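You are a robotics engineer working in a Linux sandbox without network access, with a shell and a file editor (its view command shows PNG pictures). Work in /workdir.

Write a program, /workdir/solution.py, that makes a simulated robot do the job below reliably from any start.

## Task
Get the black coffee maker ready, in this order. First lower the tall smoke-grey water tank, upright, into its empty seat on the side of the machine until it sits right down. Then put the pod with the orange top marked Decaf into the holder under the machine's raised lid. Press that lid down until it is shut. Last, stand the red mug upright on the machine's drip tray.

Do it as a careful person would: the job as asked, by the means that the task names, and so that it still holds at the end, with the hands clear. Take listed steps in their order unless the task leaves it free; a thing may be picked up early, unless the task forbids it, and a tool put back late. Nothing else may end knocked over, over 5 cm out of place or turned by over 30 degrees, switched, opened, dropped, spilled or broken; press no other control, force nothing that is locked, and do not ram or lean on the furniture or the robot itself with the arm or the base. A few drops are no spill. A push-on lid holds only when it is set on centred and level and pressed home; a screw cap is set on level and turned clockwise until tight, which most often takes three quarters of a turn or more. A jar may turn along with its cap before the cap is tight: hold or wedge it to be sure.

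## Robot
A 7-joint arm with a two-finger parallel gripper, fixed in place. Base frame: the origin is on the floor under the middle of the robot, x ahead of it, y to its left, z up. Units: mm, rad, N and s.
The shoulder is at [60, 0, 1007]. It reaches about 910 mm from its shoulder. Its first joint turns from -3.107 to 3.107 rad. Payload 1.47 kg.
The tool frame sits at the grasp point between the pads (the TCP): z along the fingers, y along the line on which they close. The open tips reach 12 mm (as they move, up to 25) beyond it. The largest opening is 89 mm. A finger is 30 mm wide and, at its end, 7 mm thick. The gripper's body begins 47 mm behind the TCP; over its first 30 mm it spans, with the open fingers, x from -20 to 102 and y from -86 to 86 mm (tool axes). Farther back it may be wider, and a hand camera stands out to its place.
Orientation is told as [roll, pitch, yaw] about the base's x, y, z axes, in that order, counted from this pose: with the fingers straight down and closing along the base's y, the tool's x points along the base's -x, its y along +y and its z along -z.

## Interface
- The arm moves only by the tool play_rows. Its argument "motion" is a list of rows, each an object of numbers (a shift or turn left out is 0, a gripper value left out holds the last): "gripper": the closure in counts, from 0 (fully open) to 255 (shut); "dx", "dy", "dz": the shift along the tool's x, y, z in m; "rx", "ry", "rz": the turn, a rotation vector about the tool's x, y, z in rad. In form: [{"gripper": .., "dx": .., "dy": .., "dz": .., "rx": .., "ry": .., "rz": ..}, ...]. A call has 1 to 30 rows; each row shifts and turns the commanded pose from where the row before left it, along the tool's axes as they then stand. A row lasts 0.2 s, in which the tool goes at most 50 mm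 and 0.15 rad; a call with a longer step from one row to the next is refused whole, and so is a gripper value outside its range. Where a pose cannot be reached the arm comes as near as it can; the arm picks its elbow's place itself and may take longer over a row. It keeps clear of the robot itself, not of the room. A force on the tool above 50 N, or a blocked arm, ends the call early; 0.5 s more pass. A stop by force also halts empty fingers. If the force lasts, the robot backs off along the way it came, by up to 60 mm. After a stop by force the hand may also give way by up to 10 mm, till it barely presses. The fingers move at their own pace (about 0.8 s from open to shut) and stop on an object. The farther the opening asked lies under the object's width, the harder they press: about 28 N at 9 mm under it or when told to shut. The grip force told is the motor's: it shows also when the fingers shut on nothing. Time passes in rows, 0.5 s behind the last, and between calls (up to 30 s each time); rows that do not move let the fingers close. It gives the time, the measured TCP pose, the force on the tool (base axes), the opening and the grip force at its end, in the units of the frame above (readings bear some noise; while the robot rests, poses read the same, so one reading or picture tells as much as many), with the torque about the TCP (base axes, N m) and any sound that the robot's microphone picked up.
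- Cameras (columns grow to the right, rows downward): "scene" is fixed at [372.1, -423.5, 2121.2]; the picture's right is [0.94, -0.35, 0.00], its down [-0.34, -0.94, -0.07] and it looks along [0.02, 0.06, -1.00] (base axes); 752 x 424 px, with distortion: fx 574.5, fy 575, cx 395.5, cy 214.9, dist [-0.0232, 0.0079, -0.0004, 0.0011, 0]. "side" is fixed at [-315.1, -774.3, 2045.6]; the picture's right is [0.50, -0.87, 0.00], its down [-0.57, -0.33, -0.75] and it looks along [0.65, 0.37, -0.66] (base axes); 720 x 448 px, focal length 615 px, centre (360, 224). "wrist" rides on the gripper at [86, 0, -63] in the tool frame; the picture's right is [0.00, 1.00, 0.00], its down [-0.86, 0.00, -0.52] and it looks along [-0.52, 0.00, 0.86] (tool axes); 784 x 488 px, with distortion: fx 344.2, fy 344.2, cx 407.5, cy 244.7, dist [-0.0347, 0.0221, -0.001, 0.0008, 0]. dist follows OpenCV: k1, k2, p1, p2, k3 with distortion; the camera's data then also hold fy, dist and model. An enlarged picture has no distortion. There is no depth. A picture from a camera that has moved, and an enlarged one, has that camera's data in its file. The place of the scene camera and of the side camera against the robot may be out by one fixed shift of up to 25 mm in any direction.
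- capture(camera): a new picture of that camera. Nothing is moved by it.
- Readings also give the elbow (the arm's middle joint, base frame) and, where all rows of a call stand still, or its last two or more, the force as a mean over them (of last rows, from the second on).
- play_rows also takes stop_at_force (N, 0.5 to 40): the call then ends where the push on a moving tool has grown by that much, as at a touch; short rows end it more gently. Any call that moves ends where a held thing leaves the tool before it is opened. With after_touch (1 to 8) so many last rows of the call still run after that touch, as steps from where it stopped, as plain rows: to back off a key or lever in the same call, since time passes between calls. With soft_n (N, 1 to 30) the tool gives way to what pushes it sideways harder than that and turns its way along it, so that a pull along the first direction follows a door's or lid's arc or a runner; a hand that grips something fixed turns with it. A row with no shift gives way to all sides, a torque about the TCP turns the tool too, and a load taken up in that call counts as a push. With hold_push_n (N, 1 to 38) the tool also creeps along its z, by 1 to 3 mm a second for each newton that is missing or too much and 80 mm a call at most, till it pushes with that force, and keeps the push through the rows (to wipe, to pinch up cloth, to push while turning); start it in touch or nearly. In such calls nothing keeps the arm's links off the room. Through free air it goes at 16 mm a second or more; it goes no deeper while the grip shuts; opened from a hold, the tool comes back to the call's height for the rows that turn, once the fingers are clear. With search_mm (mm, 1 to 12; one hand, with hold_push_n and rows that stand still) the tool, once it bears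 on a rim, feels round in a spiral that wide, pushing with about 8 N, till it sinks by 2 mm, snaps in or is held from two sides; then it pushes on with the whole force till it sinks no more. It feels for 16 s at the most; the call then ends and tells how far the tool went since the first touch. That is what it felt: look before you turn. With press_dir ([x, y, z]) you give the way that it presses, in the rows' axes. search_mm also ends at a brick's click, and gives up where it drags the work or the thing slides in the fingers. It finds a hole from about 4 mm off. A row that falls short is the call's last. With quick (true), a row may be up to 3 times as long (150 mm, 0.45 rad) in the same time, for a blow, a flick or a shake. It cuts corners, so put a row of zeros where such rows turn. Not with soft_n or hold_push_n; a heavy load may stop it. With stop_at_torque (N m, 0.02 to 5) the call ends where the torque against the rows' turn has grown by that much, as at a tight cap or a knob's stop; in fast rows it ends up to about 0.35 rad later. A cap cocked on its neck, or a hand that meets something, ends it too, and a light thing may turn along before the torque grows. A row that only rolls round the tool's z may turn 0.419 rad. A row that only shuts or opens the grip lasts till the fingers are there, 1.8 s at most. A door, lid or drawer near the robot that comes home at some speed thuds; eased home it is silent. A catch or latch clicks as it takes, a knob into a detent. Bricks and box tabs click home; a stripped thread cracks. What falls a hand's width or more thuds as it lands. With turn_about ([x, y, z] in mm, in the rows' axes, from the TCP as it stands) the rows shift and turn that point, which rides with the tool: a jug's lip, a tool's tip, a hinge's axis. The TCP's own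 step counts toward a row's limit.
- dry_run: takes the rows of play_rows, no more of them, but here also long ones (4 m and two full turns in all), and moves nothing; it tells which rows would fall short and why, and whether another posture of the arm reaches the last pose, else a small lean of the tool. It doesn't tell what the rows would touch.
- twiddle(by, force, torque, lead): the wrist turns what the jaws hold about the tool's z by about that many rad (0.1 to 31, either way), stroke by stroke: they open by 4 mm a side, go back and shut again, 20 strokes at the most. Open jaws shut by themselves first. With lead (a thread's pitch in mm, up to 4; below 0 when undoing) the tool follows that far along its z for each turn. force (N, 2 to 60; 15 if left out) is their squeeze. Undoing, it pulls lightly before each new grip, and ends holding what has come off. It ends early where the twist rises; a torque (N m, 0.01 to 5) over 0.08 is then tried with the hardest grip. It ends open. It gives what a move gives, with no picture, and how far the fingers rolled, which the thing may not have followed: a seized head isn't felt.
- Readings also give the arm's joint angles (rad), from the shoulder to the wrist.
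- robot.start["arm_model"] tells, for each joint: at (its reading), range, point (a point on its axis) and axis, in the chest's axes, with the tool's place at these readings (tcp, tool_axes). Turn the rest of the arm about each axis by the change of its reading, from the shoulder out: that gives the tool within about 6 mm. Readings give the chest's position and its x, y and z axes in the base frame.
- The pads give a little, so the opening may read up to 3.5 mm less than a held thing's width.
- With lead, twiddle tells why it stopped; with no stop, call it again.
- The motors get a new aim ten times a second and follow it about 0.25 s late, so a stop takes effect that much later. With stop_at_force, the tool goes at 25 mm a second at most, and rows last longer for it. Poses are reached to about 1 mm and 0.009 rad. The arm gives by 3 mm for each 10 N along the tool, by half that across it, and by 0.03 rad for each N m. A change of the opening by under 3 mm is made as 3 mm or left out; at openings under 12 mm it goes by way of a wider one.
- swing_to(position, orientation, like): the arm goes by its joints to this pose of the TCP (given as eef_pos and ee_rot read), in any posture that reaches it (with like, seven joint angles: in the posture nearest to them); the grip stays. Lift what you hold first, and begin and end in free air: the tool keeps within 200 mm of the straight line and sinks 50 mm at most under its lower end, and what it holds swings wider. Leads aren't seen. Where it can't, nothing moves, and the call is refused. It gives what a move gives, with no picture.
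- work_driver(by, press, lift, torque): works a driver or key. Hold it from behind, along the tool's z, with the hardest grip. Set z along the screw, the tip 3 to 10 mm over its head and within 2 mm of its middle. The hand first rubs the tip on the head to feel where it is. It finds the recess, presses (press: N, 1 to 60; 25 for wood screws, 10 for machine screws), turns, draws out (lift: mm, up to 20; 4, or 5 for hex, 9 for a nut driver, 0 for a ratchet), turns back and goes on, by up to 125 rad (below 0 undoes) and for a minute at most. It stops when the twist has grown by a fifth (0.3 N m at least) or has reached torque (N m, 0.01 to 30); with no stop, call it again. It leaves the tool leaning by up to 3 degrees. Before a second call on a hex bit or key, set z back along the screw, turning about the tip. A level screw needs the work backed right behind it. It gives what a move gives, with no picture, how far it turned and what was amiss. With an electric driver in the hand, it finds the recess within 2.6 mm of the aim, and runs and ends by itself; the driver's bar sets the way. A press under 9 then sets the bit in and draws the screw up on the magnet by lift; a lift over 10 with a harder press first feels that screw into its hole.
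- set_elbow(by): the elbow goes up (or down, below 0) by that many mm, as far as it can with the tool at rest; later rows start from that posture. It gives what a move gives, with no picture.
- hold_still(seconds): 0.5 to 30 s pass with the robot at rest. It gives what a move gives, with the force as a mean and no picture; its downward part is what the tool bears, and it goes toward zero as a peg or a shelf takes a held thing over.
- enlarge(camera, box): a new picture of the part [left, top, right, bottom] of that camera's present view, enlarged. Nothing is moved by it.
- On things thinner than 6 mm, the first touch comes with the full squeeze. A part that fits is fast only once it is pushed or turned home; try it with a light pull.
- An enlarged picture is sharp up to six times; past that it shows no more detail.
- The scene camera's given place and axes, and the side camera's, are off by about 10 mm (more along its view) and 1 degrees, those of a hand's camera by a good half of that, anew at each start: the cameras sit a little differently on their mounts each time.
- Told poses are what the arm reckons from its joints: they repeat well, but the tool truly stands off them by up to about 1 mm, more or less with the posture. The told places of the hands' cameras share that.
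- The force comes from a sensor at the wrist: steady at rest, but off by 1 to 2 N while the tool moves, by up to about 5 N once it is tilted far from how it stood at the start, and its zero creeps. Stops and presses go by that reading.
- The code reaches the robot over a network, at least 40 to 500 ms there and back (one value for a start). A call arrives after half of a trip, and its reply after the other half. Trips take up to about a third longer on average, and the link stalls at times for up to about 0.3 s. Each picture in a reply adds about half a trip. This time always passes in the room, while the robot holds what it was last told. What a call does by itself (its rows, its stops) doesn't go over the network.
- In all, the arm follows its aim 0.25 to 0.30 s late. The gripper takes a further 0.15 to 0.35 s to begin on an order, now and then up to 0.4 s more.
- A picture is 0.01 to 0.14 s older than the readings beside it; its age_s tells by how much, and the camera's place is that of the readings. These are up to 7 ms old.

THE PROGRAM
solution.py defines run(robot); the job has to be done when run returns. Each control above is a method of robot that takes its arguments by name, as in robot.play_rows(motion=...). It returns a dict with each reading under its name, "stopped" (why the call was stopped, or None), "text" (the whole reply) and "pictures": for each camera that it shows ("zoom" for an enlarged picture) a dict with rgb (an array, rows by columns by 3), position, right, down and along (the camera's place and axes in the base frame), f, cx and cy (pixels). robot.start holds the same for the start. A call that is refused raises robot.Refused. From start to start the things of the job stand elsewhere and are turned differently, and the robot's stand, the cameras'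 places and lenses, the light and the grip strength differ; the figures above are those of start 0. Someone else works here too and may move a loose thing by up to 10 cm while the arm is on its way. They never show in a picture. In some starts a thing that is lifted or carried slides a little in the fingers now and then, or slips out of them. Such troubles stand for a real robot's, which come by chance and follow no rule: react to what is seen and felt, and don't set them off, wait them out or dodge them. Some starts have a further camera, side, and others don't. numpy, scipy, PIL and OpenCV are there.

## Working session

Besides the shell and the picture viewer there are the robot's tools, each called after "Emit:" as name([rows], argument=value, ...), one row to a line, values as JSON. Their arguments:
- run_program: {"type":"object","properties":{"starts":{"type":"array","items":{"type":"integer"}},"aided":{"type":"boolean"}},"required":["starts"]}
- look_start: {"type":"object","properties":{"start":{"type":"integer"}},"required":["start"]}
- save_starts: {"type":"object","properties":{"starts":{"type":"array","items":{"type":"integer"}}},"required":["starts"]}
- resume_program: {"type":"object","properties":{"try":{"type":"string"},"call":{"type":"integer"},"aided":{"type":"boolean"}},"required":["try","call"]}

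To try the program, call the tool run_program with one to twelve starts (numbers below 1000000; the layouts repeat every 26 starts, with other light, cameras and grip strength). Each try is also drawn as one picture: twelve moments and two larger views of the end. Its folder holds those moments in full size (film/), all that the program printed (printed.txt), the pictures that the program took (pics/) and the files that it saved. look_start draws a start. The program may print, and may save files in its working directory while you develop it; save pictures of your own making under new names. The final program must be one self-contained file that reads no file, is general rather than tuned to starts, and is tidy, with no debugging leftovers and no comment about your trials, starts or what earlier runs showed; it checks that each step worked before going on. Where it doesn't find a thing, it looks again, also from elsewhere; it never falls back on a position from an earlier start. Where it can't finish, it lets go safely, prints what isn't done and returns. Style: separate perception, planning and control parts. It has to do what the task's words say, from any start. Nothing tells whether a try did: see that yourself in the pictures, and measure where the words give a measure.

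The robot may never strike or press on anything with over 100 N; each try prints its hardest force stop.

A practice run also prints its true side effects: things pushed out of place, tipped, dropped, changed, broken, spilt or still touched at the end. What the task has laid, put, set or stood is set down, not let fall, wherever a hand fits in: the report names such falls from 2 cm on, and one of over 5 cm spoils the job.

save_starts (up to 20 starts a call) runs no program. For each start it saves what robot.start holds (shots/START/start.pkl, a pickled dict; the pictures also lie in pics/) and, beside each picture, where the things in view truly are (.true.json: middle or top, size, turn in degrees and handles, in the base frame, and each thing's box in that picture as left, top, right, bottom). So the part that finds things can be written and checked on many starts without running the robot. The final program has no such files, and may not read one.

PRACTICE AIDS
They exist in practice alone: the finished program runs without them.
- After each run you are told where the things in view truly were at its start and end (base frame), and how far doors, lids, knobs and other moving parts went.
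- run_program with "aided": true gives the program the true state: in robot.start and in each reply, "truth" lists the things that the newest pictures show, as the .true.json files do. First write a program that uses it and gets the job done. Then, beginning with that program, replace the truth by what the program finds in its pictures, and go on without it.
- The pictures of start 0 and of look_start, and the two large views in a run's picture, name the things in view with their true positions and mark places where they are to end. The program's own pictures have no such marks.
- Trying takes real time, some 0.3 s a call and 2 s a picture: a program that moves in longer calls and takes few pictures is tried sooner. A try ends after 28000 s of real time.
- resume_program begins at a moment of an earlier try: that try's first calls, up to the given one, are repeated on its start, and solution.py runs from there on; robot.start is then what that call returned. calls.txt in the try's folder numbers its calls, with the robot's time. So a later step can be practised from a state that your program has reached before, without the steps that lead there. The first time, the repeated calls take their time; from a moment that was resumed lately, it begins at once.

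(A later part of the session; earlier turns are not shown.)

```bash
cd /workdir && cat src/d_plan.py
```

```text
# ======================================================================================================
# Planning
# ======================================================================================================

class Arm:
    """The arm's kinematics in the machine's frame. All methods take many postures at once."""

    LIMIT_MARGIN = 0.12
    STRAIGHTEST_ELBOW = 0.55

    def __init__(self, start, base):
        model = start["arm_model"]
        chest = shift(*start["chest position"])
        chest[:3, :3] = np.transpose(start["chest axes"])
        chest = base @ chest
        self.zero = np.array(model["at"])
        self.limits = np.array(model["range"]) + (self.LIMIT_MARGIN, -self.LIMIT_MARGIN)
        self.limits[3, 0] = self.STRAIGHTEST_ELBOW
        self.points = apply(chest, model["point"])
        self.axes = unit(np.array(model["axis"]) @ chest[:3, :3].T)
        tool = shift(*model["tcp"])
        tool[:3, :3] = Rotation.from_matrix(np.transpose(model["tool_axes"])).as_matrix()
        self.tool_at_zero = chest @ tool
        self.shoulder = self.points[0]
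        self.facing = yaw_of(base)
        self.stand = [part.moved(base) for part in ROBOT_STAND]
        self.missed = []
        self.crosses = np.array([np.cross(np.eye(3), axis) for axis in self.axes])

    def chain(self, joints):
        """The tool's pose, and a point on each joint's axis with that axis."""
        count = len(joints)
        change = (joints - self.zero)[:, :, None, None]
        turns = np.eye(3) + np.sin(change) * self.crosses + (1 - np.cos(change)) * (self.crosses @ self.crosses)
        rotation, offset = np.tile(np.eye(3), (count, 1, 1)), np.zeros((count, 3))
        points, axes = np.empty((count, 7, 3)), np.empty((count, 7, 3))
        for i in range(7):
            points[:, i], axes[:, i] = rotation @ self.points[i] + offset, rotation @ self.axes[i]
            rotation = rotation @ turns[:, i]
            offset = points[:, i] - rotation @ self.points[i]
        tool = np.tile(np.eye(4), (count, 1, 1))
        tool[:, :3, :3], tool[:, :3, 3] = rotation, offset
        return tool @ self.tool_at_zero, points, axes

    def tool(self, joints):
        return self.chain(np.atleast_2d(joints))[0]

    def step(self, joints, goals):
        """The least change of the joints that heads for the goals, and how far off these are (mm)."""
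        tool, points, axes = self.chain(joints)
        lever = 300.0
        error = np.c_[(goals[:, :3, 3] - tool[:, :3, 3]) / lever,
                      Rotation.from_matrix(goals[:, :3, :3] @ tool[:, :3, :3].transpose(0, 2, 1)).as_rotvec()]
        columns = np.concatenate([np.cross(axes, tool[:, None, :3, 3] - points) / lever, axes], 2)
        normal = columns.transpose(0, 2, 1) @ columns + 3e-4 * np.eye(6)
        change = (columns @ np.linalg.solve(normal, error[:, :, None]))[:, :, 0]
        change /= np.maximum(1, np.abs(change).max(1, keepdims=True) / 0.4)
        return change, np.linalg.norm(error, axis=1) * lever

    def solve(self, seeds, goals, rounds=40):
        """Postures for the goals, grown from the seeds, and whether each reaches its goal."""
        joints = np.array(seeds, float)
        for _ in range(rounds):
            change, error = self.step(joints, goals)
            joints = np.clip(joints + change, *self.limits.T)
        return joints, error < 1.0

    def follow(self, joints, paths):
        """The postures that the arm passes when it is led along paths, and whether it keeps to each."""
        postures, kept = [], np.ones(len(joints), bool)
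        for goals in paths.transpose(1, 0, 2, 3):
            before = joints
            for _ in range(3):
                change, error = self.step(joints, goals)
                joints = joints + change
            kept &= (error < 1.5) & (np.abs(joints - before).max(1) < 0.4)
            postures.append(joints)
        postures = np.stack(postures, 1)
        return postures, kept & (self.slack(postures).min(1) > -0.03)

    def slack(self, joints):
        return np.minimum(joints - self.limits[:, 0], self.limits[:, 1] - joints).min(-1)

    def sure(self, joints):
        """Tells for each posture whether a swing can be trusted to end in it: elbow high, wrist bent,
        and unlike those that swings have missed."""
        points = self.chain(joints)[1] - self.shoulder
        elbow, wrist = points[:, 3], points[:, 5]
        upright = np.abs(unit(np.cross(wrist, elbow))[:, 2]) < 0.5
        high = (elbow[:, 2] > 185) | upright & (elbow[:, 2] > wrist[:, 2]) & (np.hypot(*wrist[:, :2].T) > 400)
        fresh = np.all([np.abs(joints - missed).max(1) > 0.3 for missed in self.missed], axis=0)
        return high & fresh & (np.abs(joints[:, 5]) > 0.45) & (self.slack(joints) > 0.05)

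    def reaches(self, tool):
        """A quick test that rules out poses whose wrist would be too far from the shoulder."""
        x, y, z = apply(inverse(tool), self.shoulder)
        return np.hypot(np.hypot(x, y) - 76, z + 247) < 642

    def seeds(self, goal, count, rng):
        """Postures with a raised elbow to begin the search from."""
        bearing = np.radians(wrap(heading_of(apply(goal, (0, 0, -250)) - self.shoulder) - self.facing))
        seeds = rng.normal((0, 0.2, 0, 1.6, 0, 0.8, 0), (0, 0.5, 0.7, 0.3, 1.5, 0.5, 1.3), (count, 7))
        seeds[:, 0] = bearing - 0.8 * seeds[:, 2]
        return np.clip(seeds, *self.limits.T)

    def balls(self, joints):
        """The tool's pose, and the arm as balls: upper arm, elbow and forearm, wrist."""
        tool, points, axes = self.chain(joints)
        shoulder, elbow, wrist = points[:, 0], points[:, 3], points[:, 5]
        tip, along = tool[:, :3, 3], tool[:, :3, 2]
        upper = [(shoulder + (elbow - shoulder) * share, 68) for share in (0.45, 0.75)]
        fore = [(elbow + axes[:, 3] * side, 60) for side in (-45, 45)]
        fore += [(wrist - axes[:, 4] * back, radius) for back, radius in [(270, 58), (210, 52), (155, 50)]]
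        fore += [(wrist - axes[:, 4] * back + axes[:, 5] * side, 38) for back in (100, 50, 0) for side in (-28, 28)]
        flange = [((wrist + tip - along * 247) / 2, 42)]
        flange += [(tip - along * back, radius) for back, radius in [(170, 41), (200, 42), (230, 42), (257, 48)]]
        return tool, [np.stack([np.c_[at, np.full(len(at), radius)] for at, radius in part], 1)
                      for part in (upper, fore, flange)]

    def clearance(self, joints, solids):
        """The room between the arm, without its hand, and the solids or the robot itself."""
        tool, (upper, fore, flange) = self.balls(joints)
        outer = np.concatenate([fore, flange], 1)
        hand = placed(tool, np.array([(0, 0, -5, 45), (0, 45, -70, 42), (0, -45, -70, 42), (0, 0, -115, 58),
                                      (94, 0, -84, 24)], float))
        room = np.minimum(room_round(outer, solids + self.stand), room_round(upper, solids + self.stand[1:]))
        room = np.minimum(room, room_round(hand, self.stand))
        for a, b in [(hand, np.concatenate([upper, fore[:, :9]], 1)), (flange, upper)]:
            between = np.linalg.norm(a[:, :, None, :3] - b[:, None, :, :3], axis=3) - a[:, :, None, 3] - b[:, None, :, 3]
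            room = np.minimum(room, between.min((1, 2)))
        return room


def placed(poses, local):
    """Balls given in a moving frame, at each of its poses."""
    centres = local[:, :3] @ poses[:, :3, :3].transpose(0, 2, 1) + poses[:, None, :3, 3]
    return np.concatenate([centres, np.broadcast_to(local[:, 3:], centres.shape[:2] + (1,))], 2)


def room_round(clouds, solids, most=80.0):
    """For each cloud of balls, the least distance to any of the solids."""
    room = np.full(len(clouds), most)
    middles = clouds[:, :, :3].mean(1)
    sizes = (np.linalg.norm(clouds[:, :, :3] - middles[:, None], axis=2) + clouds[:, :, 3]).max(1)
    for solid in solids:
        near = solid.distance(middles) - sizes < room
        if near.any():
            room[near] = np.minimum(room[near], (solid.distance(clouds[near, :, :3]) - clouds[near, :, 3]).min(1))
    return room


def without(solids, *names):
    return [solid for solid in solids if solid.name not in names]


@dataclass
class World:
    """What is known of the workplace: the loose things' poses and the lid's angle. All may be off by the
    doubt, and anywhere on the counter there may be something not yet seen, up to that height."""
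    poses: dict = field(default_factory=dict)
    lid: float = LID_RAISED
    doubt: float = 0.0
    unseen: float = 0.0
    loose: list = field(default_factory=lambda: list(THINGS))

    def things(self, but=None):
        return [part for thing in THINGS if thing is not but and thing.name in self.poses
                for part in thing.at(self.poses[thing.name])]

    def solids(self, but=None):
        loose = self.things(but)
        if self.unseen:
            loose.append(box("unseen", COUNTER_X, (COUNTER_Y[0], 60), (COUNTER_Z, COUNTER_Z + self.unseen)))
        solids = KITCHEN + MACHINE + lid_solids(self.lid) + loose
        return [solid.grown(self.doubt) for solid in solids] if self.doubt else solids


@dataclass(frozen=True)
class Grasp:
    """A way to take a thing: the tool's pose and its way out in the thing's frame, and the openings."""
    kind: str
    tool: np.ndarray
    way_out: list
    opening: float
    width: float
    cost: float = 0.0

    def fits(self, width):
        """Tells whether the fingers, shut this far, hold what they should."""
        return max(self.width - 6, 1.2) < width < self.width + 5

    def approach(self, pose):
        """Waypoints from free air to the grip, for the thing at this pose."""
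        return [pose @ shift(*offset) @ self.tool for offset in self.way_out[::-1]] + [pose @ self.tool]


@dataclass
class Transfer:
    """A thing is taken, led through the poses of a route and let go at the last one. Where the fingers don't fit
    in, it has the last short way still to sink."""
    thing: Thing
    grasp: Grasp
    route: list
    cost: float = 0.0
    final: bool = True
    sink: float = 0.0
    joints: np.ndarray = None

    def path(self):
        return np.concatenate([interpolate(self.grasp.approach(self.route[0])),
                               interpolate(self.route) @ self.grasp.tool,
                               interpolate(self.grasp.approach(self.route[-1])[::-1])])


def shortfall(room, wanted):
    """The cost of having less room than wanted."""
    return np.maximum(0, 1 - room / wanted) ** 2 * 10


def backwards(heading, *steps):
    """Offsets against a heading, each given as how far back and how far up."""
    return [apply(turn("z", heading), (-back, 0, up)) for back, up in steps]


def raised(pose, z):
    return shift(z=z - pose[2, 3]) @ pose


def gripping(point, heading, dip, width, overlap, roll=0.0):
    """The tool's pose with the shut fingertips reaching past a point by the overlap."""
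    return shift(*point) @ aim(heading, dip, roll) @ shift(z=overlap - tip_reach(width))


def finger_drop(dip, overlap):
    """How far the lowest corner of such fingers lies under that point."""
    return overlap * np.sin(np.radians(dip)) + PAD_HALF_WIDTH * np.cos(np.radians(dip))


def tank_grasps(final):
    """Pinches of a long wall over the tank's middle. In the seat only the outer wall has room for a finger."""
    point = (-TANK_HALF[0] + TANK_WALL / 2, 0, TANK_HEIGHT - 12)
    for heading, dip in [(90, 40)] if final else itertools.product((90, -90), (40, 55, 70, 85)):
        yield Grasp("wall", gripping(point, heading, dip, TANK_WALL, 12),
                    backwards(heading, (0, 40), (30, 75), (90, 100)), 22, TANK_WALL, abs(dip - 55) / 30)


POD_SINK = 7.0


def pod_grasps(final):
    """Grips across the pod's top, for the holder with flat fingers that stay above it. The shorter ones are for
    a pod that lies on its side."""
    def tool(heading, dip, overlap, roll=0):
        over_holder = HOLDER_TOP_Z - HOLDER_FLOOR_Z + 3 - POD_SINK + finger_drop(dip, overlap)
        return gripping((0, 0, over_holder if final else POD_HEIGHT - 5), heading, dip, POD_GRIP, overlap, roll)

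    for heading, dip in itertools.product(range(0, 360, 15), (15, 18, 21) if final else (22, 30, 45, 65, 85)):
        way_out = [(10, 12), (70, 45), (130, 65)] if dip < 40 else [(5, 30), (25, 75), (50, 130)]
        yield Grasp("top", tool(heading, dip, 15), backwards(heading, *way_out), 68, POD_GRIP,
                    abs(dip - (15 if final else 45)) / 20)
    upright, rolled = ((12, 18), ()) if final else ((-48, -28, -8, 20, 45, 65), (-8, 15, 40))
    for dip, roll in [(dip, 0) for dip in upright] + [(dip, 180) for dip in rolled]:
        grip = tool(-90, dip, 10, roll)
        yield Grasp("side", grip, [-back * grip[:3, 2] for back in (35, 60)], 68, POD_GRIP, 3 + abs(dip + 8) / 60)


def mug_grasps(final):
    """Grips round the body or of the handle; askew on its bar, or round the brim, only to shift the mug."""
    width = 2 * MUG_RADIUS
    for heading, dip, height in itertools.product(range(-60, 61, 15), (8, 14), (55, 68)):
        yield Grasp("body", gripping((0, 0, height), heading, dip, width, 9),
                    backwards(heading, (58, 8), (95, 25), (140, 55)), FULL_OPENING, width, (heading / 60) ** 2)
    for dip in (10, 20, 30):
        yield Grasp("handle", gripping((HANDLE_REACH - 12, 0, 62), 180, dip, 2 * HANDLE_RADIUS, 12),
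                    backwards(180, (35, 10), (75, 35), (120, 60)), 50, 2 * HANDLE_RADIUS, 0.5)
    if final:
        return
    for heading, dip in itertools.product((140, 150, 165, 195, 210, 220), (14, 25)):
        yield Grasp("bar", gripping((HANDLE_REACH - HANDLE_RADIUS, 0, 47), heading, dip, 2 * HANDLE_RADIUS, 10),
                    backwards(heading, (30, 10), (60, 45), (80, 80)), 40, 2 * HANDLE_RADIUS, 5 + abs(heading - 180) / 15)
    for heading, dip in itertools.product(range(0, 360, 15), (12, 25, 45, 65)):
        over_handle = dip < 40 or abs(wrap(heading - 90, 180)) < 40
        height = (HANDLE_Z[1] + 3 if over_handle else 68) + finger_drop(dip, 12)
        way_out = [(25, 25), (70, 50), (130, 70)] if dip < 40 else [(10, 40), (40, 70), (80, 110)]
        yield Grasp("brim", gripping((0, 0, height), heading, dip, width, 12), backwards(heading, *way_out),
                    FULL_OPENING, width, 1 + 1.5 * over_handle + abs(dip - 45) / 30)


def lid_push(angle, heading, dip, reach, above=0.0):
    """The tool's pose with shut fingers on the lid, their lower edge this far out from the hinge."""
    tip = tip_reach(0)
    heights = np.arange(0, 70, 0.5)
    poses = np.tile(aim(heading, dip) @ shift(PAD_HALF_WIDTH, 0, -tip), (len(heights), 1, 1))
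    poses[:, :3, 3] += apply(lid_pose(angle), grid((-10,), (-reach,), heights))
    fingers = grid((-PAD_HALF_WIDTH, -8, 0, PAD_HALF_WIDTH), (-7, 0, 7), np.linspace(tip - 45, tip, 16))
    first_clear = np.argmax(room_round(placed(poses, balls(fingers, 0)), lid_solids(angle)) > 0)
    return shift(*lid_pose(angle)[:3, 2] * above) @ poses[first_clear]
< truncated lines 298-404 >
...)
        seeds = now + shares * (goal - now) + self.rng.normal(0, spread, (count, 7))
        tools = self.arm.tool(seeds)
        tools[:, :3, 3] += self.rng.uniform((-80, -250, -40), (80, 0, 250), (count, 3))
        vias = self.arm.solve(seeds, tools, rounds=8)[0]
        vias = vias[self.arm.sure(vias) & (self.arm.tool(vias)[:, 2, 3] < 1650)]
        vias = vias[self.room(vias, opening) > 55]
        return sorted(vias, key=lambda via: np.linalg.norm(via - now) + np.linalg.norm(via - goal))[:30]

    def hops(self, a, b):
        """Splits a swing into parts in which the tool neither strays far from a straight line nor sinks."""
        joints = np.linspace(a, b, 13)
        tips = self.arm.tool(joints)[:, :3, 3]
        strays = np.linalg.norm(tips - np.linspace(tips[0], tips[-1], len(tips)), axis=1).max()
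        sinks = min(tips[0, 2], tips[-1, 2]) - tips[:, 2].min()
        if strays < 110 and sinks < 25 and np.abs(b - a).max() < 0.9:
            return [b]
        middle = joints[3 + np.argmax(self.arm.sure(joints[3:10]) * 10 - np.abs(np.arange(7) - 3))]
        return self.hops(a, middle) + self.hops(middle, b)

    def open_space(self, joints, opening, to_swing_to):
        """The nearest posture with room for a swing from which a straight move leads to this one."""
        def good(posture, room):
            return room > 50 and (not to_swing_to or self.arm.sure(posture[None])[0])

        room = self.room(joints[None], opening)[0]
        if good(joints, room):
            return joints
        tool = self.arm.tool(joints)[0]
        heading = heading_of(tool[:, 2])
        moves = grid((0, 60, 130, 200), (20, 80, 150, 220), (0, 15, 30))
        best = (room if not to_swing_to else -np.inf, joints)
        for back, up, dip in sorted(moves, key=lambda move: np.linalg.norm(move * (1, 1, 4))):
            pitch = turn("z", heading) @ turn("y", dip) @ turn("z", -heading)
            away = shift(*tool[:3, 3] + backwards(heading, (back, up))[0]) @ pitch @ shift(*-tool[:3, 3]) @ tool
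            postures, kept = self.arm.follow(joints[None], interpolate([tool, away])[None])
            rooms = self.room(postures[0], opening)
            if kept[0] and rooms.min() > min(room, 30) - 4:
                if good(postures[0, -1], rooms[-1]):
                    return postures[0, -1]
                best = max(best, (rooms[-1], postures[0, -1]), key=lambda entry: entry[0])
        return best[1]

    # Views

    def view(self, target, heading, dip, distance, now, shun=()):
        """A posture from which the hand's camera sees the target from about this side, or None."""
        solids = self.world.solids()
        blinds = [solid.grown(-self.world.doubt) for solid in without(solids, "unseen")]
        blinds = [solid for solid in blinds if solid.distance(np.array(target, float)) > 15]
        rated = []
        for sideways, steeper, farther in grid(range(-60, 61, 15), range(-30, 21, 10), (0.85, 1, 1.2, 1.4)):
            eye = shift(*target) @ aim(heading + sideways, dip + steeper) @ shift(z=-distance * farther)
            tool = eye @ turn("y", -6) @ inverse(CAMERA_MOUNT)
            if self.arm.reaches(tool) and all(np.linalg.norm(eye[:3, 3] - place) > 100 for place in shun):
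                rated.append((abs(sideways) / 10 + abs(steeper) / 8 + abs(farther - 1) * 8, eye[:3, 3], tool))
        clear = ((cost, tool) for cost, eye, tool in sorted(rated, key=lambda entry: entry[0])
                 if room_round(placed(tool[None], hand_balls(FULL_OPENING)), solids)[0] > 40
                 and not any(solid.hides(eye, [target])[0] for solid in blinds))
        while some := list(itertools.islice(clear, 16)):
            found = self.postures_for([tool[None] for _, tool in some], solids, now)
            found = [(cost + extra, joints) for (cost, _), (extra, joints) in zip(some, found)
                     if joints is not None and self.room(joints[None], FULL_OPENING)[0] > 20]
            if found:
                return min(found, key=lambda entry: entry[0])[1]
        return None

    # The lid

    def lid_stroke(self, reach, now):
        """The posture to begin in, the tool's poses from there down to the lid's catch, and the way out."""
        angles = np.linspace(min(self.world.lid + 8, LID_WIDEST), 3, int(self.world.lid / 5) + 2)
        strokes = []
        for heading, dip in itertools.product((30, 45, 60, 75, 90, 105), (25, 35, 45)):
            arc = [lid_push(angle, heading, dip, reach) for angle in angles]
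            come, go = backwards(heading, (100, 45), (0, 25)), backwards(heading, (10, 25), (90, 60))
            down, out = [shift(*offset) @ arc[0] for offset in come] + arc, [shift(*offset) @ arc[-1] for offset in go]
            strokes.append((abs(heading - 80) / 30 + abs(dip - 40) / 15, down, out))
        found = self.postures_for([interpolate(down + out) for _, down, out in strokes],
                                  without(self.world.solids(), "lid"), now)
        (_, down, out), (_, joints) = min(zip(strokes, found), key=lambda pair: pair[0][0] + pair[1][0])
        return joints, down, out

    # Transfers

    def transfer(self, thing, now):
        """A transfer to the thing's place or, failing that, to a spot on the counter where it is easier to take."""
        options = {"tank": self.tank_options, "pod": self.pod_options, "mug": self.mug_options}[thing.name]
        direct = self.best(options(), now)
        if direct and direct.cost < 16:
            return direct
        aside = self.best(self.aside_options(thing), now)
        poses = self.world.poses
        if not (direct or aside) and thing is not MUG and "mug" in poses and gap(poses["mug"], poses[thing.name])[0] < 200:
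            return self.best(self.aside_options(MUG), now)
        return aside if aside and not (direct and direct.cost < aside.cost + 8) else direct

    def can_stand(self, thing, pose):
        """Tells whether there is room on the counter right under a pose."""
        below = shift(z=3) @ resting(thing, pose)
        others = without(self.world.solids(but=thing), "counter")
        return room_round(placed(interpolate([pose, below], 10), balls(thing.skin, 0)), others).min() > 4

    def hand_room(self, thing, grasp, pose):
        """The room for the open hand on its way to the thing at this pose."""
        path = interpolate(grasp.approach(pose), step=15)
        return room_round(placed(path, hand_balls(grasp.opening)), self.world.solids(but=thing)).min()

    def carry_room(self, transfer):
        """The room for the closed hand and for its load between lifting off and setting down."""
        solids = self.world.solids(but=transfer.thing)
        poses = interpolate(transfer.route[1:-1])
        hand = room_round(placed(poses @ transfer.grasp.tool, hand_balls(transfer.grasp.width)), solids)
        load = room_round(placed(poses, balls(transfer.thing.skin, 0)), without(solids, "counter"))
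        return min(hand.min(), load.min() + max(3, 4 - load[0]))

    def usable(self, thing, grasps, pose):
        """The grasps for which there is room at this pose, each with its cost."""
        rated = [(grasp, self.hand_room(thing, grasp, pose)) for grasp in grasps
                 if self.arm.reaches(pose @ grasp.tool)]
        rated = [(grasp, grasp.cost + shortfall(room, 15)) for grasp, room in rated if room > self.LEAST_ROOM]
        if not rated:
            return []
        paths = [(pose @ grasp.tool)[None] for grasp, _ in rated]
        postures = self.postures_for(paths, self.world.solids(but=thing), self.arm.limits.mean(1))
        return [(grasp, cost + 0.3 * extra) for (grasp, cost), (extra, joints) in zip(rated, postures)
                if joints is not None]

    def best(self, options, now, batch=24, batches=4):
        """The cheapest of these transfers that can be done, or None."""
        tried = Counter()

        def for_variety(option):
            tried[id(option.grasp)] += 1
            return option.cost + 0.04 * tried[id(option.grasp)]

        def roomy():
            ends = set()
            for option in sorted(sorted(options, key=lambda option: option.cost), key=for_variety):
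                end = id(option.grasp), option.route[-1].tobytes(), round(option.route[1][2, 3])
                if end in ends or not self.arm.reaches(option.route[-1] @ option.grasp.tool):
                    continue
                room = self.hand_room(option.thing, option.grasp, option.route[-1])
                if room > self.LEAST_ROOM and (room := min(room, self.carry_room(option))) > self.LEAST_ROOM:
                    if room > 12:
                        ends.add(end)
                    yield replace(option, cost=option.cost + shortfall(room, 15))

        candidates = roomy()
        for _ in range(batches):
            some = list(itertools.islice(candidates, batch))
            if not some:
                break
            postures = self.postures_for([option.path() for option in some], self.world.solids(but=some[0].thing), now)
            done = [replace(option, cost=option.cost + cost, joints=joints)
                    for option, (cost, joints) in zip(some, postures) if joints is not None]
            if done:
                return min(done, key=lambda option: option.cost)
        return None

    @staticmethod
    def ways_over_counter(start, end, lifts):
        """Routes from a thing's pose to an upright one, straight or round by the front, each with its cost."""
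        for lift in lifts:
            z = max(COUNTER_Z + lift, start[2, 3] + 7)
            first, last = raised(start, z), raised(end, z)
            yield [start, first, last], lift / 40
            for y in (-125, -150):
                out, back = shift(y=y - first[1, 3]) @ first, shift(y=y - last[1, 3]) @ last
                turned = shift(*(back - out)[:3, 3]) @ out
                yield [start, first, out, back, last], lift / 40 + 0.6 + (-125 - y) / 40
                yield [start, first, turned, back, last], lift / 40 + 0.8 + (-125 - y) / 40

    def tank_options(self):
        """Low over the counter into line with the seat, then up over the seat's lip and in from the front."""
        lane, over = SEAT[0, 3] - 4, SEAT_LIP_Z + 18
        for flip in (0, 180):
            start = self.world.poses["tank"] @ turn("z", flip)
            for grasp, cost in self.usable(TANK, tank_grasps(True), start):
                lined_up = stand(lane, np.clip(start[1, 3], -100, SEAT[1, 3]), COUNTER_Z)
                for route, extra in self.ways_over_counter(start, lined_up, (17, 55, 110)):
                    z = max(over, route[-1][2, 3])
                    route += [stand(lane, y, z) for y in (-28, SEAT[1, 3]) if y > lined_up[1, 3]]
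                    route += [raised(SEAT, over), SEAT]
                    yield Transfer(TANK, grasp, route, cost + extra + abs(yaw_of(start)) / 90)

    def pod_options(self):
        """To the front of the machine, up before the holder, and in under the lid."""
        start = self.world.poses["pod"]
        over = HOLDER_TOP_Z + 9
        for grasp, cost in self.usable(POD, pod_grasps(True), start):
            for heading in (74, 82, 90):
                yaw = heading - heading_of(grasp.tool[:, 2])
                front = stand(*backwards(heading, (105, over))[0], yaw)
                for route, extra in self.ways_over_counter(start, front, (25, 115)):
                    route += [front, stand(0, -4, over, yaw), stand(0, 0, HOLDER_FLOOR_Z + POD_SINK, yaw)]
                    extra += abs(wrap(yaw - yaw_of(start))) / 90 + (90 - heading) / 30
                    yield Transfer(POD, grasp, route, cost + extra, sink=POD_SINK)

    def mug_options(self):
        """Low to the front of the tray, up over its edge, and in under the head."""
        start = self.world.poses["mug"]
        over = TRAY_Z + 7
        for grasp, cost in self.usable(MUG, mug_grasps(True), start):
            for heading, y in itertools.product((45, 60, 75, 90, 105), (-4, -11)):
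                yaw = heading - heading_of(grasp.tool[:, 2])
                goal = stand(0, y, TRAY_Z, yaw)
                if room_round(placed(goal[None], balls(MUG.skin, 0)), without(MACHINE, "tray"))[0] < 8:
                    continue
                for route, extra in self.ways_over_counter(start, stand(0, -135, 0, yaw), (10, 27)):
                    route += [stand(0, -125, over, yaw), raised(goal, over), goal]
                    yield Transfer(MUG, grasp, route, cost + extra + abs(wrap(yaw - yaw_of(start))) / 90 - y / 10)

    def spare_spots(self, thing):
        """Free poses at the counter's front in which a thing is handier to take, or nearer, each with its cost."""
        pose = self.world.poses[thing.name]
        others = without(self.world.solids(but=thing), "counter")
        spots = {"tank": grid((-116,), (-85,), (0, 180)),
                 "pod": grid((-100, 20, 90, 160, 230), (-140,), range(0, 360, 30)),
                 "mug": grid((0, 90, 170, 240), (-135,), range(0, 360, 15))}[thing.name]
        for x, y, yaw in spots:
            goal = stand(x, y, COUNTER_Z, yaw)
            room = room_round(placed(goal[None], balls(thing.skin, 0)), others)[0]
            if room < (5 if thing is TANK else 25):
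                continue
            was, then = (np.linalg.norm(place[:3, 3] - self.arm.shoulder) for place in (pose, goal))
            bearing = heading_of(goal[:3, 3] - self.arm.shoulder)
            cost = shortfall(room, 60) / 5 + max(0, then - 650) / 60
            if thing is not MUG or not 45 <= abs(wrap(yaw - np.clip(bearing + 15, 50, 90))) <= 160:
                yield goal, cost
            elif then < was - 70:
                yield goal, cost + 3
            if is_lying(thing, pose) and abs(wrap(yaw - bearing)) > 70:
                yield lying(x, y, yaw), cost + 3

    def aside_options(self, thing):
        """Over the counter to a spare spot."""
        grasps, lifts = {"tank": (tank_grasps, (17, 55, 110)), "pod": (pod_grasps, (12, 115)),
                         "mug": (mug_grasps, (6,))}[thing.name]
        goals = list(self.spare_spots(thing))
        for flip in (0, 180) if thing is TANK else (0,):
            start = self.world.poses[thing.name] @ turn("z", flip)
            for (grasp, cost), (goal, extra) in itertools.product(self.usable(thing, grasps(False), start), goals):
                tool = goal @ grasp.tool
                across = abs(wrap(heading_of(tool[:, 0] + tool[:, 2]) - 65))
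                distance, degrees = gap(start, goal)
                if (across < 75 or is_lying(thing, goal)) and max(distance, degrees) > 20 and self.arm.reaches(tool):
                    extra += cost + across / 60 + degrees / 90 + distance / 300
                    for route, detour in self.ways_over_counter(start, goal, lifts):
                        yield Transfer(thing, grasp, route + [goal], extra + detour, final=False)
```

```bash
cd /workdir && cat src/e_control.py src/f_job.py; cat dev.py
```

```text
# ======================================================================================================
# Control
# ======================================================================================================

FINGERS_DOWN = np.diag([-1.0, 1.0, -1.0])


class Control:
    """Moves the hand in the machine's frame and keeps the newest readings."""

    ROW_KEYS = ("dx", "dy", "dz", "rx", "ry", "rz")

    def __init__(self, robot):
        self.robot = robot
        self.base = np.eye(4)
        self.reading = robot.start
        self.clicked = False

    @property
    def tool(self):
        pose = shift(*self.reading["eef_pos"])
        pose[:3, :3] = Rotation.from_euler("xyz", self.reading["ee_rot"]).as_matrix() @ FINGERS_DOWN
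        return self.base @ pose

    @property
    def joints(self):
        return np.array(self.reading["joint angles"])

    @property
    def force(self):
        return self.base[:3, :3] @ self.reading["force"]

    @property
    def width(self):
        return self.reading["gripper_width"]

    @property
    def squeeze(self):
        return self.reading["grasp_force"]

    @property
    def stopped(self):
        return self.reading["stopped"]

    def rows(self, poses):
        rows = []
        for a, b in zip(poses, poses[1:]):
            step = inverse(a) @ b
            values = np.r_[step[:3, 3] / 1000, Rotation.from_matrix(step[:3, :3]).as_rotvec()]
            rows.append(dict(zip(self.ROW_KEYS, values.tolist())))
        return rows

    def play(self, poses, **options):
        """Leads the tool through poses, one a row. False if the robot stopped on the way."""
        rows = self.rows([self.tool, *poses])
        for first in range(0, len(rows), 30):
            self.reading = self.robot.play_rows(motion=rows[first:first + 30], **options)
            self.clicked |= "click" in str(self.reading.get("heard"))
            if self.stopped:
                return False
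        return True

    def line(self, goal, speed=120.0, **options):
        """A straight move that starts and ends gently."""
        distance, degrees = gap(self.tool, goal)
        count = int(np.ceil(1.3 * max(distance / (0.2 * speed), degrees / min(6.0, 0.05 * speed), 0.5)))
        pace = np.minimum(np.minimum(np.arange(1, count + 1), np.arange(count, 0, -1)), 1 + count / 6)
        fine = interpolate([self.tool, goal], max(distance, 0.01) / 400, max(degrees, 0.01) / 400)
        return self.play(fine[np.round(np.cumsum(pace) / pace.sum() * (len(fine) - 1)).astype(int)], **options)

    def settle(self, goal, leeway=0.6):
        """Takes out what is left between the tool and its goal."""
        for _ in range(2):
            distance, degrees = gap(self.tool, goal)
            if distance < leeway and degrees < leeway / 3:
                break
            self.line(goal, 60)

    def grip(self, opening):
        counts = float(np.clip(255 * (1 - opening / FULL_OPENING), 0, 255))
        self.reading = self.robot.play_rows(motion=[{"gripper": round(counts)}])

    def pinch(self, width, squeeze):
        """Grips a thing of about this width with about this squeeze or, failing that, fully."""
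        opening = width - 0.8
        for _ in range(4):
            self.grip(opening)
            excess = self.squeeze - squeeze
            if abs(excess) < squeeze / 2:
                return
            opening += np.clip(excess / 12, -1, 1)
            self.grip(width + 8)
        self.grip(0)

    def swing(self, joints, tool):
        """Goes by the joints to a posture in which the tool has this pose. False if that is refused."""
        pose = inverse(self.base) @ tool
        try:
            self.reading = self.robot.swing_to(
                position=pose[:3, 3].tolist(), like=joints.tolist(),
                orientation=Rotation.from_matrix(pose[:3, :3] @ FINGERS_DOWN).as_euler("xyz").tolist())
        except self.robot.Refused:
            return False
        return True


# ======================================================================================================
# The job
# ======================================================================================================

class Mishap(Exception):
    """Something went otherwise than planned; the step is to be taken up again after a new look."""


class Bump(Mishap):
    """The hand or its load met something, which may have been shifted."""


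class Job:
    """Takes the steps in their order, and checks each before it goes on."""

    TRIES = 7

    def __init__(self, robot):
        self.robot = robot
        self.hand = Control(robot)
        self.world = World()
        self.sight = Sight(robot, self.hand, self.world)
        self.planner = None
        self.load = None

    def run(self):
        steps = [("the tank is not in its seat", lambda: self.bring(TANK)),
                 ("the pod is not in the holder", lambda: self.bring(POD)),
                 ("the lid is not shut", self.shut_lid),
                 ("the mug is not on the drip tray", lambda: self.bring(MUG))]
        try:
            self.survey()
            while steps:
                steps[0][1]()
                steps.pop(0)
            print("The coffee maker is ready.")
        except (Failed, Mishap, self.robot.Refused) as reason:
            print(f"Stopped: {reason}. Not done: " + "; ".join(text for text, _ in steps) + ".")
        self.stand_clear()

    # Getting about and looking

    def rebase(self, base):
        self.hand.base = base
        self.planner = Planner(Arm(self.robot.start, base), self.world)

    def draw_back(self):
        """A straight move of the empty hand out into open space."""
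        joints = self.hand.joints
        away = self.planner.open_space(joints, self.hand.width, False)
        if away is not joints:
            self.hand.line(self.hand.tool @ inverse(self.planner.arm.tool(joints)[0]) @ self.planner.arm.tool(away)[0])

    def go(self, joints, opening, path):
        """Brings the empty hand, opened this far, to the beginning of a path, in this posture or one as good."""
        hand, planner = self.hand, self.planner
        allowed = planner.strain_along(joints, path) + 1.5

        def arrives(now):
            end = planner.glide(now, path[:1], max(opening, hand.width))
            return end is not None and planner.strain_along(end, path) <= allowed

        for _ in range(7):
            if not arrives(hand.joints):
                self.draw_back()
                hand.grip(opening)
                self.travel(planner.open_space(joints, opening, True), arrives)
                allowed += 2
            if arrives(hand.joints):
                hand.grip(opening)
                if hand.line(path[0]):
                    return
        raise Mishap("The arm found no way to where it was to go")

    def travel(self, joints, good):
        """Goes through open space to a posture: led by the tool where that ends in a good one, else in swings."""
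        hand, planner = self.hand, self.planner
        way = planner.way(hand.joints, joints, hand.width)
        if way is None:
            return
        way = [hand.joints] + way
        tools = planner.trace(way)
        end = planner.glide(hand.joints, tools, hand.width)
        if end is not None and good(end):
            hand.play(tools)
            return
        for hop in [hop for a, b in zip(way, way[1:]) for hop in planner.hops(a, b)]:
            tool = planner.arm.tool(hop)[0]
            if not hand.swing(hop, tool) and planner.glide(hand.joints, [tool], hand.width) is not None:
                hand.line(tool)
            if np.abs(hand.joints - hop).max() > 0.35:
                planner.arm.missed.append(hop)
                return

    def look_at(self, target, heading, dip, distance, shun=()):
        """A picture of the target from about this side, or None if the hand can't get there."""
        joints = self.planner.view(target, heading, dip, distance, self.hand.joints, shun)
        if joints is None:
            return None
        try:
            self.go(joints, FULL_OPENING, self.planner.arm.tool(joints))
        except Mishap:
            return None
        return self.sight.wrist()

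    def survey(self):
        """Finds the machine and the loose things, first from the ceiling and then closely."""
        self.rebase(self.sight.machine_roughly())
        self.sight.update_from_above(THINGS)
        self.world.doubt, self.world.unseen = 55, TANK_HEIGHT
        self.look_round()

    def look_round(self):
        """Measures the machine from several sides, and the loose things in the same pictures."""
        world, views, base = self.world, [], None
        for heading, dip, distance in [(90, 45, 470), (120, 40, 370), (55, 50, 370), (90, 30, 420), (80, 60, 400),
                                       (100, 50, 520), (40, 40, 480)]:
            view = self.look_at((0, -20, 1120), heading, dip, distance, [view.eye for view in views])
            if view is None:
                continue
            views.append(view)
            base = self.sight.machine_closely(views)
            if base is not None:
                self.rebase(base)
                world.doubt = 5
                world.unseen = max([thing.height for thing in THINGS if thing.name not in world.poses], default=0)
                if len(views) >= 4:
                    break
        if base is None:
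            raise Failed("the coffee maker could not be measured")
        world.doubt = world.unseen = 0
        for thing in world.loose:
            self.sight.update(thing, views)

    def locate(self, thing):
        """Looks down at a thing: where it is thought to be, then along the counter, and at its home."""
        world = self.world
        self.draw_back()
        self.sight.update_from_above((thing,))
        places = [(x, -80, COUNTER_Z, 50) for x in (0, 250, -110, 420)]
        places.insert(1, (*thing.home[:3, 3], 30))
        if thing.name in world.poses:
            pose = world.poses[thing.name]
            places = [(*pose[:3, 3], dip) for dip in ((65, 45) if on_counter(thing, pose) else (30,))] + places
        eyes = []
        for x, y, z, dip in places:
            world.unseen = thing.height
            target = np.array([x, y, z + thing.height * 0.9])
            heading = np.clip(heading_of(target - self.planner.arm.shoulder), 45, 110)
            view = self.look_at(target, heading, dip, 280, eyes)
            world.unseen = 0
            if view is not None:
                eyes.append(view.eye)
                if self.sight.update(thing, [view]):
                    return
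        raise Failed(f"the {thing.name} is nowhere to be seen")

    # Moving things

    def bring(self, thing):
        """Brings a thing to its place, by way of a handier spot if need be."""
        world, mishap = self.world, None
        for _ in range(self.TRIES):
            if isinstance(mishap, Bump):
                self.look_round()
            self.sight.update_from_above([other for other in world.loose if other is not TANK])
            if mishap or thing is MUG or thing.name not in world.poses:
                self.locate(thing)
            if thing.is_home(world.poses[thing.name]):
                break
            plan, mishap = self.planner.transfer(thing, self.hand.joints), None
            if plan is None:
                raise Failed(f"the {thing.name} can't be taken where it is")
            try:
                self.take(plan)
                self.carry(plan)
                self.set_down(plan)
            except Mishap as error:
                print(f"{error}; looking again.")
                mishap = error
                self.let_go()
            if not mishap and thing.is_home(world.poses[thing.name]):
                break
        else:
            raise Failed(f"the {thing.name} didn't get to its place in {self.TRIES} tries")
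        world.loose.remove(thing)

    def take(self, plan):
        """Closes in on the thing, with a new look at each stop, and grips it."""
        hand, thing, grasp = self.hand, plan.thing, plan.grasp
        self.go(plan.joints, grasp.opening, plan.path())
        stops = len(grasp.way_out)
        for stop in range(1, stops + 1):
            self.check_place(plan, 25 if stop == 1 else 10)
            goal = grasp.approach(plan.route[0])[stop]
            if not (hand.line(goal, 40, stop_at_force=6) if stop == stops else hand.line(goal, 90)):
                hand.line(grasp.approach(plan.route[0])[stop - 1], 60)
                raise Bump("The hand touched something")
            if stop >= stops - 1:
                hand.settle(goal)
        self.check_place(plan, 10)
        if thing.squeeze:
            hand.pinch(grasp.width, thing.squeeze)
        else:
            hand.grip(0)
        self.load = plan
        if not grasp.fits(hand.width):
            raise Mishap(f"The fingers shut to {hand.width:.0f} mm")

    def check_place(self, plan, leeway):
        """Looks at the thing again, and fits the plan to where it is if that is near enough."""
        thing, views = plan.thing, [self.sight.wrist()]
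        pose = self.sight.measure(thing, plan.route[0], views)
        if pose is None:
            del self.world.poses[thing.name]
            self.sight.update(thing, views)
            raise Mishap(f"The {thing.name} is not where it was")
        self.world.poses[thing.name] = pose
        distance, degrees = gap(plan.route[0], pose)
        if distance > leeway or degrees > leeway / 1.5:
            raise Mishap(f"The {thing.name} is {distance:.0f} mm and {degrees:.0f} degrees off")
        plan.route[:2] = pose, raised(pose, plan.route[1][2, 3])

    def check_hold(self, plan):
        """Makes sure that the thing is still held, and measures how it sits in the fingers."""
        if self.hand.squeeze < 3:
            self.hand.grip(0)
        if not plan.grasp.fits(self.hand.width):
            raise Mishap(f"The {plan.thing.name} slipped out")
        pose = self.sight.in_hand(plan.thing, self.hand.tool @ inverse(plan.grasp.tool))
        if pose is not None:
            plan.grasp = replace(plan.grasp, tool=inverse(pose) @ self.hand.tool)

    def carry(self, plan):
        """Leads the thing to over its goal. If it slides too far on the way, it is to be gripped anew."""
        hand = self.hand
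        plan.grasp = first = replace(plan.grasp, tool=inverse(plan.route[0]) @ hand.tool)
        for before, pose in zip(plan.route, plan.route[1:-1]):
            if sum(gap(before, pose)) < 1:
                continue
            guard = {"stop_at_force": 10} if plan.final and pose is plan.route[-2] else {}
            arrived = hand.line(pose @ plan.grasp.tool, 90, **guard)
            self.check_hold(plan)
            if not arrived:
                hand.line(before @ plan.grasp.tool, 40)
                raise Bump(f"The {plan.thing.name} was held up on its way")
            slid, leant = gap(first.tool, plan.grasp.tool)
            if (slid > plan.thing.most_slide or leant > 5) and self.planner.can_stand(plan.thing, pose):
                raise Mishap(f"The {plan.thing.name} has slid in the fingers")
            hand.settle(pose @ plan.grasp.tool, 2.0)
        hand.settle(plan.route[-2] @ plan.grasp.tool)

    def set_down(self, plan):
        """Lowers the thing until it is borne at the right height, lets go, draws back and looks."""
        hand, thing, goal = self.hand, plan.thing, plan.route[-1]
        for x, y in [(0, 0), (0, 0), (3, 4), (-3, 4), (3, -4), (-3, -4)]:
            aside = shift(x, y)
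            hand.line(aside @ plan.route[-2] @ plan.grasp.tool, 40)
            hand.line(shift(z=0 if plan.sink else -8) @ aside @ goal @ plan.grasp.tool, 20, stop_at_force=3 + 2 * bool(x))
            self.check_hold(plan)
            if (hand.tool @ inverse(plan.grasp.tool))[2, 3] - goal[2, 3] < 5:
                break
        else:
            raise Bump(f"The {thing.name} doesn't go down")
        grasp = plan.grasp
        pose = hand.tool @ inverse(grasp.tool)
        hand.grip(grasp.opening)
        self.load = None
        for tool in grasp.approach(pose)[-2::-1]:
            hand.line(tool, 70)
        pose = self.sight.measure(thing, shift(z=-plan.sink) @ pose, [self.sight.wrist()])
        if pose is None:
            del self.world.poses[thing.name]
            raise Mishap(f"The {thing.name} is not where it was let go")
        self.world.poses[thing.name] = pose

    def let_go(self):
        """Sets down what is still held, wherever that is, and draws the hand back."""
        hand, plan = self.hand, self.load
        if plan is None:
            return
        pose = hand.tool @ inverse(plan.grasp.tool)
        self.world.poses[plan.thing.name] = beneath(plan.thing, pose)
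        if plan.grasp.fits(hand.width):
            rest = resting(plan.thing, pose)
            hand.line(raised(rest, max(pose[2, 3], rest[2, 3] + 8)) @ plan.grasp.tool, 40, stop_at_force=4)
            hand.line(shift(z=-8) @ rest @ plan.grasp.tool, 25, stop_at_force=4)
            pose = self.world.poses[plan.thing.name] = hand.tool @ inverse(plan.grasp.tool)
        hand.grip(plan.grasp.opening)
        self.load = None
        for tool in plan.grasp.approach(pose)[-2::-1]:
            hand.line(tool, 60, stop_at_force=12)

    # The lid

    def shut_lid(self):
        """Leads the lid down with the shut fingers and presses it until its catch takes."""
        hand = self.hand
        for reach in (98, 118, 98):
            joints, down, out = self.planner.lid_stroke(reach, hand.joints)
            if joints is None:
                continue
            self.go(joints, 0, interpolate(down + out))
            hand.line(down[1], 80)
            hand.clicked = False
            hand.play(interpolate(down[1:], 6), stop_at_force=20)
            while not hand.clicked and hand.force[2] < 42 and hand.tool[2, 3] > down[-1][2, 3] - 14:
                hand.line(shift(z=-3) @ hand.tool, 15)
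            for tool in out:
                hand.line(tool, 70)
            self.world.lid = self.sight.lid_angle(self.sight.wrist())
            if hand.clicked and self.world.lid < 6:
                self.world.lid = 0.0
                return
        raise Failed("the lid's catch didn't take")

    def stand_clear(self):
        try:
            if self.planner is not None:
                self.let_go()
                self.draw_back()
        except self.robot.Refused:
            print("The hand could not be drawn back.")


def run(robot):
    Job(robot).run()
import pickle as _pk,time as _time
np.set_printoptions(precision=1,suppress=True,linewidth=200)
META=[];TR={};DEV={}
def _see(r):
    if 'truth' not in r: return
    if 'true' not in DEV:
        t=[t for t in r['truth'] if t['name'] in('drip tray','pod holder')][0];DEV['true']=inverse(stand(*t['top'][:2],0,t['yaw']))
    for t in r['truth']:
        n={'water tank':'tank','coffee pod':'pod','mug':'mug'}.get(t['name'])
        if n:
            P=DEV['true']@stand(*t['centre'],t['yaw'])@shift(-18*(n=='mug'),0,-dict(tank=125,pod=21.5,mug=48)[n])
            if n=='pod' and P[1,3]>100 and P[0,3]>150: continue
            TR[n]=P;TR[n+'_tilt']=t['tilt']
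        if t['name']=='pod lid': TR['lid']=t['now']
def _picture(s,cam):
    if not META: _see(s.robot.start)
    r=s.robot.capture(camera=cam);_see(r);p=dict(r['pictures'][cam]);p.pop('rgb')
    f=_sys._getframe(2);tag=f.f_code.co_name
    META.append(dict(p,cam=cam,tag=tag,tool=inverse(s.hand.base)@s.hand.tool,true=DEV.get('true'),base=s.hand.base,err=s.cameras['wrist'].error,w=s.hand.width,T=dict(TR),W=dict(s.world.poses),lid=s.world.lid,t=s.hand.reading['t'],q=s.hand.joints));_pk.dump(META,open('meta.pkl','wb'))
    return r['pictures'][cam]
Sight.picture=_picture
def _off(s,thing,P,tag,lim):
    if P is None: print(f"  t{s.hand.reading['t']} pic{len(META)-1} {tag} {thing.name} None");return
    if thing.name in TR:
        T=TR[thing.name];d=(P-T)[:3,3]
        if np.linalg.norm(d)>lim or TR[thing.name+'_tilt']>2 or thing is MUG and abs(wrap(yaw_of(P)-yaw_of(T)))>10: print(f"  t{s.hand.reading['t']} pic{len(META)-1} {tag} {thing.name} error",d,f'yaw {wrap(yaw_of(P)-yaw_of(T),360 if thing is MUG else 180):.0f} tilt {tilt_of(P):.1f} true',TR[thing.name+'_tilt'])
_me=Sight.measure
def _measure(s,thing,guess,views):
    P=_me(s,thing,guess,views);_off(s,thing,P,_sys._getframe(1).f_code.co_name,4);return P
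Sight.measure=_measure
_ih=Sight.in_hand
def _in_hand(s,thing,guess):
    P=_ih(s,thing,guess)
    if P is not None:
        _off(s,thing,P,'in_hand',4.5)
        if sum(gap(P,guess))>4: print(f"  t{s.hand.reading['t']} pic{len(META)-1} slid {thing.name}",(P-guess)[:3,3],round(gap(P,guess)[1],1),'at',P[:3,3])
    elif thing is TANK: _off(s,thing,P,'in_hand',4)
    return P
Sight.in_hand=_in_hand
_up=Sight.update
def _update(s,thing,views):
    ok=_up(s,thing,views);_off(s,thing,s.world.poses[thing.name] if ok else None,'update',5);return ok
Sight.update=_update
_lr=Job.look_round
def _look_round(s):
    _lr(s)
    if 'true' in DEV: D=s.hand.base@inverse(DEV['true']);print('base error',D[:2,3],round(yaw_of(D),2),'t',s.hand.reading['t'])
Job.look_round=_look_round
import sys as _sys
_tr=Planner.transfer
def _transfer(s,thing,now):
    b=_tr(s,thing,now)
    if b: g=b.route[0]@b.grasp.tool;print(f'{b.thing.name}:{"" if b.final else "*"}{b.grasp.kind} c{b.cost:.0f} h{heading_of(g[:,2]):.0f} d{dip_of(g[:,2]):.0f}',b.route[0][:3,3])
    return b
Planner.transfer=_transfer
_sw=Control.swing
def _swing(s,j,t):
    ok=_sw(s,j,t)
    if not ok or np.abs(s.joints-j).max()>.35 or s.stopped: print('  swing off',j.round(2).tolist(),s.joints.round(2).tolist(),s.stopped)
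    return ok
Control.swing=_swing
_pl=Control.play
def _play(s,poses,**o):
    ok=_pl(s,poses,**o)
    if (not ok and 'as much as was asked' not in s.stopped) or s.reading.get('heard','click')!='click': print('  t',s.reading['t'],'STOP',s.stopped,s.reading.get('heard'),s.tool[:3,3],s.width,s.force)
    return ok
Control.play=_play
_pi=Control.pinch
def _pinch(s,w,q):
    log=[];g=s.grip
    def grip(o):
        g(o)
        if o<48: log.append((round(o,1),s.width,s.squeeze))
    s.grip=grip;_pi(s,w,q);del s.grip;print('  pinch',log)
Control.pinch=_pinch
_ch=Job.check_hold
def _check_hold(s,plan):
    if plan.thing is POD and not 4<s.hand.squeeze<14: print('  squeeze',s.hand.squeeze,s.hand.width)
    _ch(s,plan)
Job.check_hold=_check_hold
_run=run
class _R:
    def __init__(s,r): s._r=r
    def __getattr__(s,k):
        f=getattr(s._r,k)
        if k in('start','Refused'): return f
        def g(**kw):
            try: return f(**kw)
            except s._r.Refused as e: print('  REFUSED',k,str(e)[:300],{a:np.round(b,2).tolist() for a,b in kw.items() if a in('position','orientation')});raise
        return g
def run(robot): _run(_R(robot))
```

```bash
cd /workdir && sed -n 296,406p src/d_plan.py
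```

```text
    first_clear = np.argmax(room_round(placed(poses, balls(fingers, 0)), lid_solids(angle)) > 0)
    return shift(*lid_pose(angle)[:3, 2] * above) @ poses[first_clear]


class Planner:
    """Chooses grasps, routes and postures that keep the hand, its load and the arm clear."""

    LEAST_ROOM = 3.0
    SEEDS = 14

    def __init__(self, arm, world):
        self.arm, self.world = arm, world
        self.rng = np.random.default_rng(0)

    # Postures

    def postures_for(self, paths, solids, now):
        """For each path the cost of following it and the best posture to begin it in, or None."""
        longest = max(len(path) for path in paths)
        padded = np.array([np.r_[path, np.repeat(path[-1:], longest - len(path), 0)] for path in paths])
        owner = np.repeat(np.arange(len(paths)), self.SEEDS)
        seeds = np.concatenate([np.r_[[now], self.arm.seeds(path[0], self.SEEDS - 1, self.rng)] for path in paths])
        begin, reached = self.arm.solve(seeds, padded[owner, 0])
        reached[reached] = self.arm.clearance(begin[reached], solids) > 8
        best = [(np.inf, None)] * len(paths)
        if reached.any():
            owner = owner[reached]
            postures, kept = self.arm.follow(begin[reached], padded[owner])
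            for index, joints in zip(owner[kept], postures[kept]):
                cost = self.strain(joints[:len(paths[index])], solids) + 0.3 * np.linalg.norm(joints[0] - now)
                cost += 1.5 * (not self.arm.sure(joints[:1])[0])
                if cost < best[index][0]:
                    best[index] = (cost, joints[0])
        return best

    def strain(self, postures, solids):
        """The cost of passing through these postures: for want of room, near joint limits, for fast joints."""
        room = self.arm.clearance(postures, solids).min()
        if room < 8:
            return np.inf
        steps = np.abs(np.diff(postures, axis=0, prepend=postures[:1]))
        return (shortfall(room, 45) + 0.3 * shortfall(self.arm.slack(postures).min(), 0.35)
                + 6 * steps.max() + 0.1 * steps.sum())

    def strain_along(self, joints, path):
        postures, kept = self.arm.follow(joints[None], path[None])
        return self.strain(postures[0], self.world.solids()) if kept[0] else np.inf

    def glide(self, now, tools, opening):
        """The posture in which the arm ends when its empty hand is led through poses, or None if that isn't clear."""
        postures, kept = self.arm.follow(now[None], interpolate([self.arm.tool(now)[0], *tools])[None])
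        rooms = self.room(postures[0], opening)
        wanted = min(25, rooms[0] - 5, max(rooms[-1] - 5, self.LEAST_ROOM))
        return postures[0, -1] if kept[0] and rooms.min() > wanted else None

    def trace(self, postures):
        """The tool's poses while the joints turn evenly from each posture to the next."""
        parts = [np.linspace(a, b, int(np.abs(b - a).max() / 0.02) + 2) for a, b in zip(postures, postures[1:])]
        tools = self.arm.tool(np.concatenate(parts))
        kept = [tools[0]]
        for tool, after in zip(tools, tools[1:]):
            distance, degrees = gap(kept[-1], after)
            if distance > 28 or degrees > 6:
                kept.append(tool)
        return kept[1:] + [tools[-1]]

    def room(self, joints, opening):
        """The room for the arm and the empty hand in each posture."""
        solids = self.world.solids()
        hand = room_round(placed(self.arm.tool(joints), hand_balls(opening)), solids)
        return np.minimum(hand, self.arm.clearance(joints, solids))

    def way(self, now, goal, opening):
        """Postures through which the empty arm can swing in straight lines, or None."""
        ends = np.array([now, goal])
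        at_ends = self.room(ends, opening)

        def clear(a, b):
            joints = np.linspace(a, b, int(np.abs(b - a).max() / 0.04) + 2)
            from_ends = np.abs(joints[:, None] - ends).max(2)
            wanted = np.minimum(35, (np.minimum(at_ends - 2, 10) + 100 * from_ends).min(1))
            return (self.room(joints, opening) > wanted).all()

        def shortened(postures):
            if len(postures) == 1:
                return []
            farthest = next(i for i in range(len(postures) - 1, 0, -1) if i == 1 or clear(postures[0], postures[i]))
            return [postures[farthest]] + shortened(postures[farthest:])

        if clear(now, goal):
            return [goal]
        ahead, behind = [[now]], [[goal]]
        for spread in (0.05, 0.15, 0.3, 0.3, 0.5, 0.5, 0.7, 0.7, 0.9, 0.9, 1.2, 1.2):
            for via in self.vias(now, goal, spread, opening):
                joined = []
                for tree in (ahead, behind):
                    nearest = min(tree, key=lambda branch: np.linalg.norm(branch[-1] - via))
                    for branch in [tree[0]] + [nearest] * (nearest is not tree[0]):
                        if clear(branch[-1], via):
                            joined.append(branch + [via])
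                            tree.append(joined[-1])
                            break
                if len(joined) == 2:
                    return shortened(joined[0] + joined[1][-2::-1])
        return None

    def vias(self, now, goal, spread, opening, count=200):
        """Postures scattered between two others, with the hand drawn back from the counter and up."""
        shares = np.clip(self.rng.uniform(-0.2, 1.2, (count, 1)), 0, 1)
        seeds = now + shares * (goal - now) + self.rng.normal(0, spread, (count, 7))
        tools = self.arm.tool(seeds)
```

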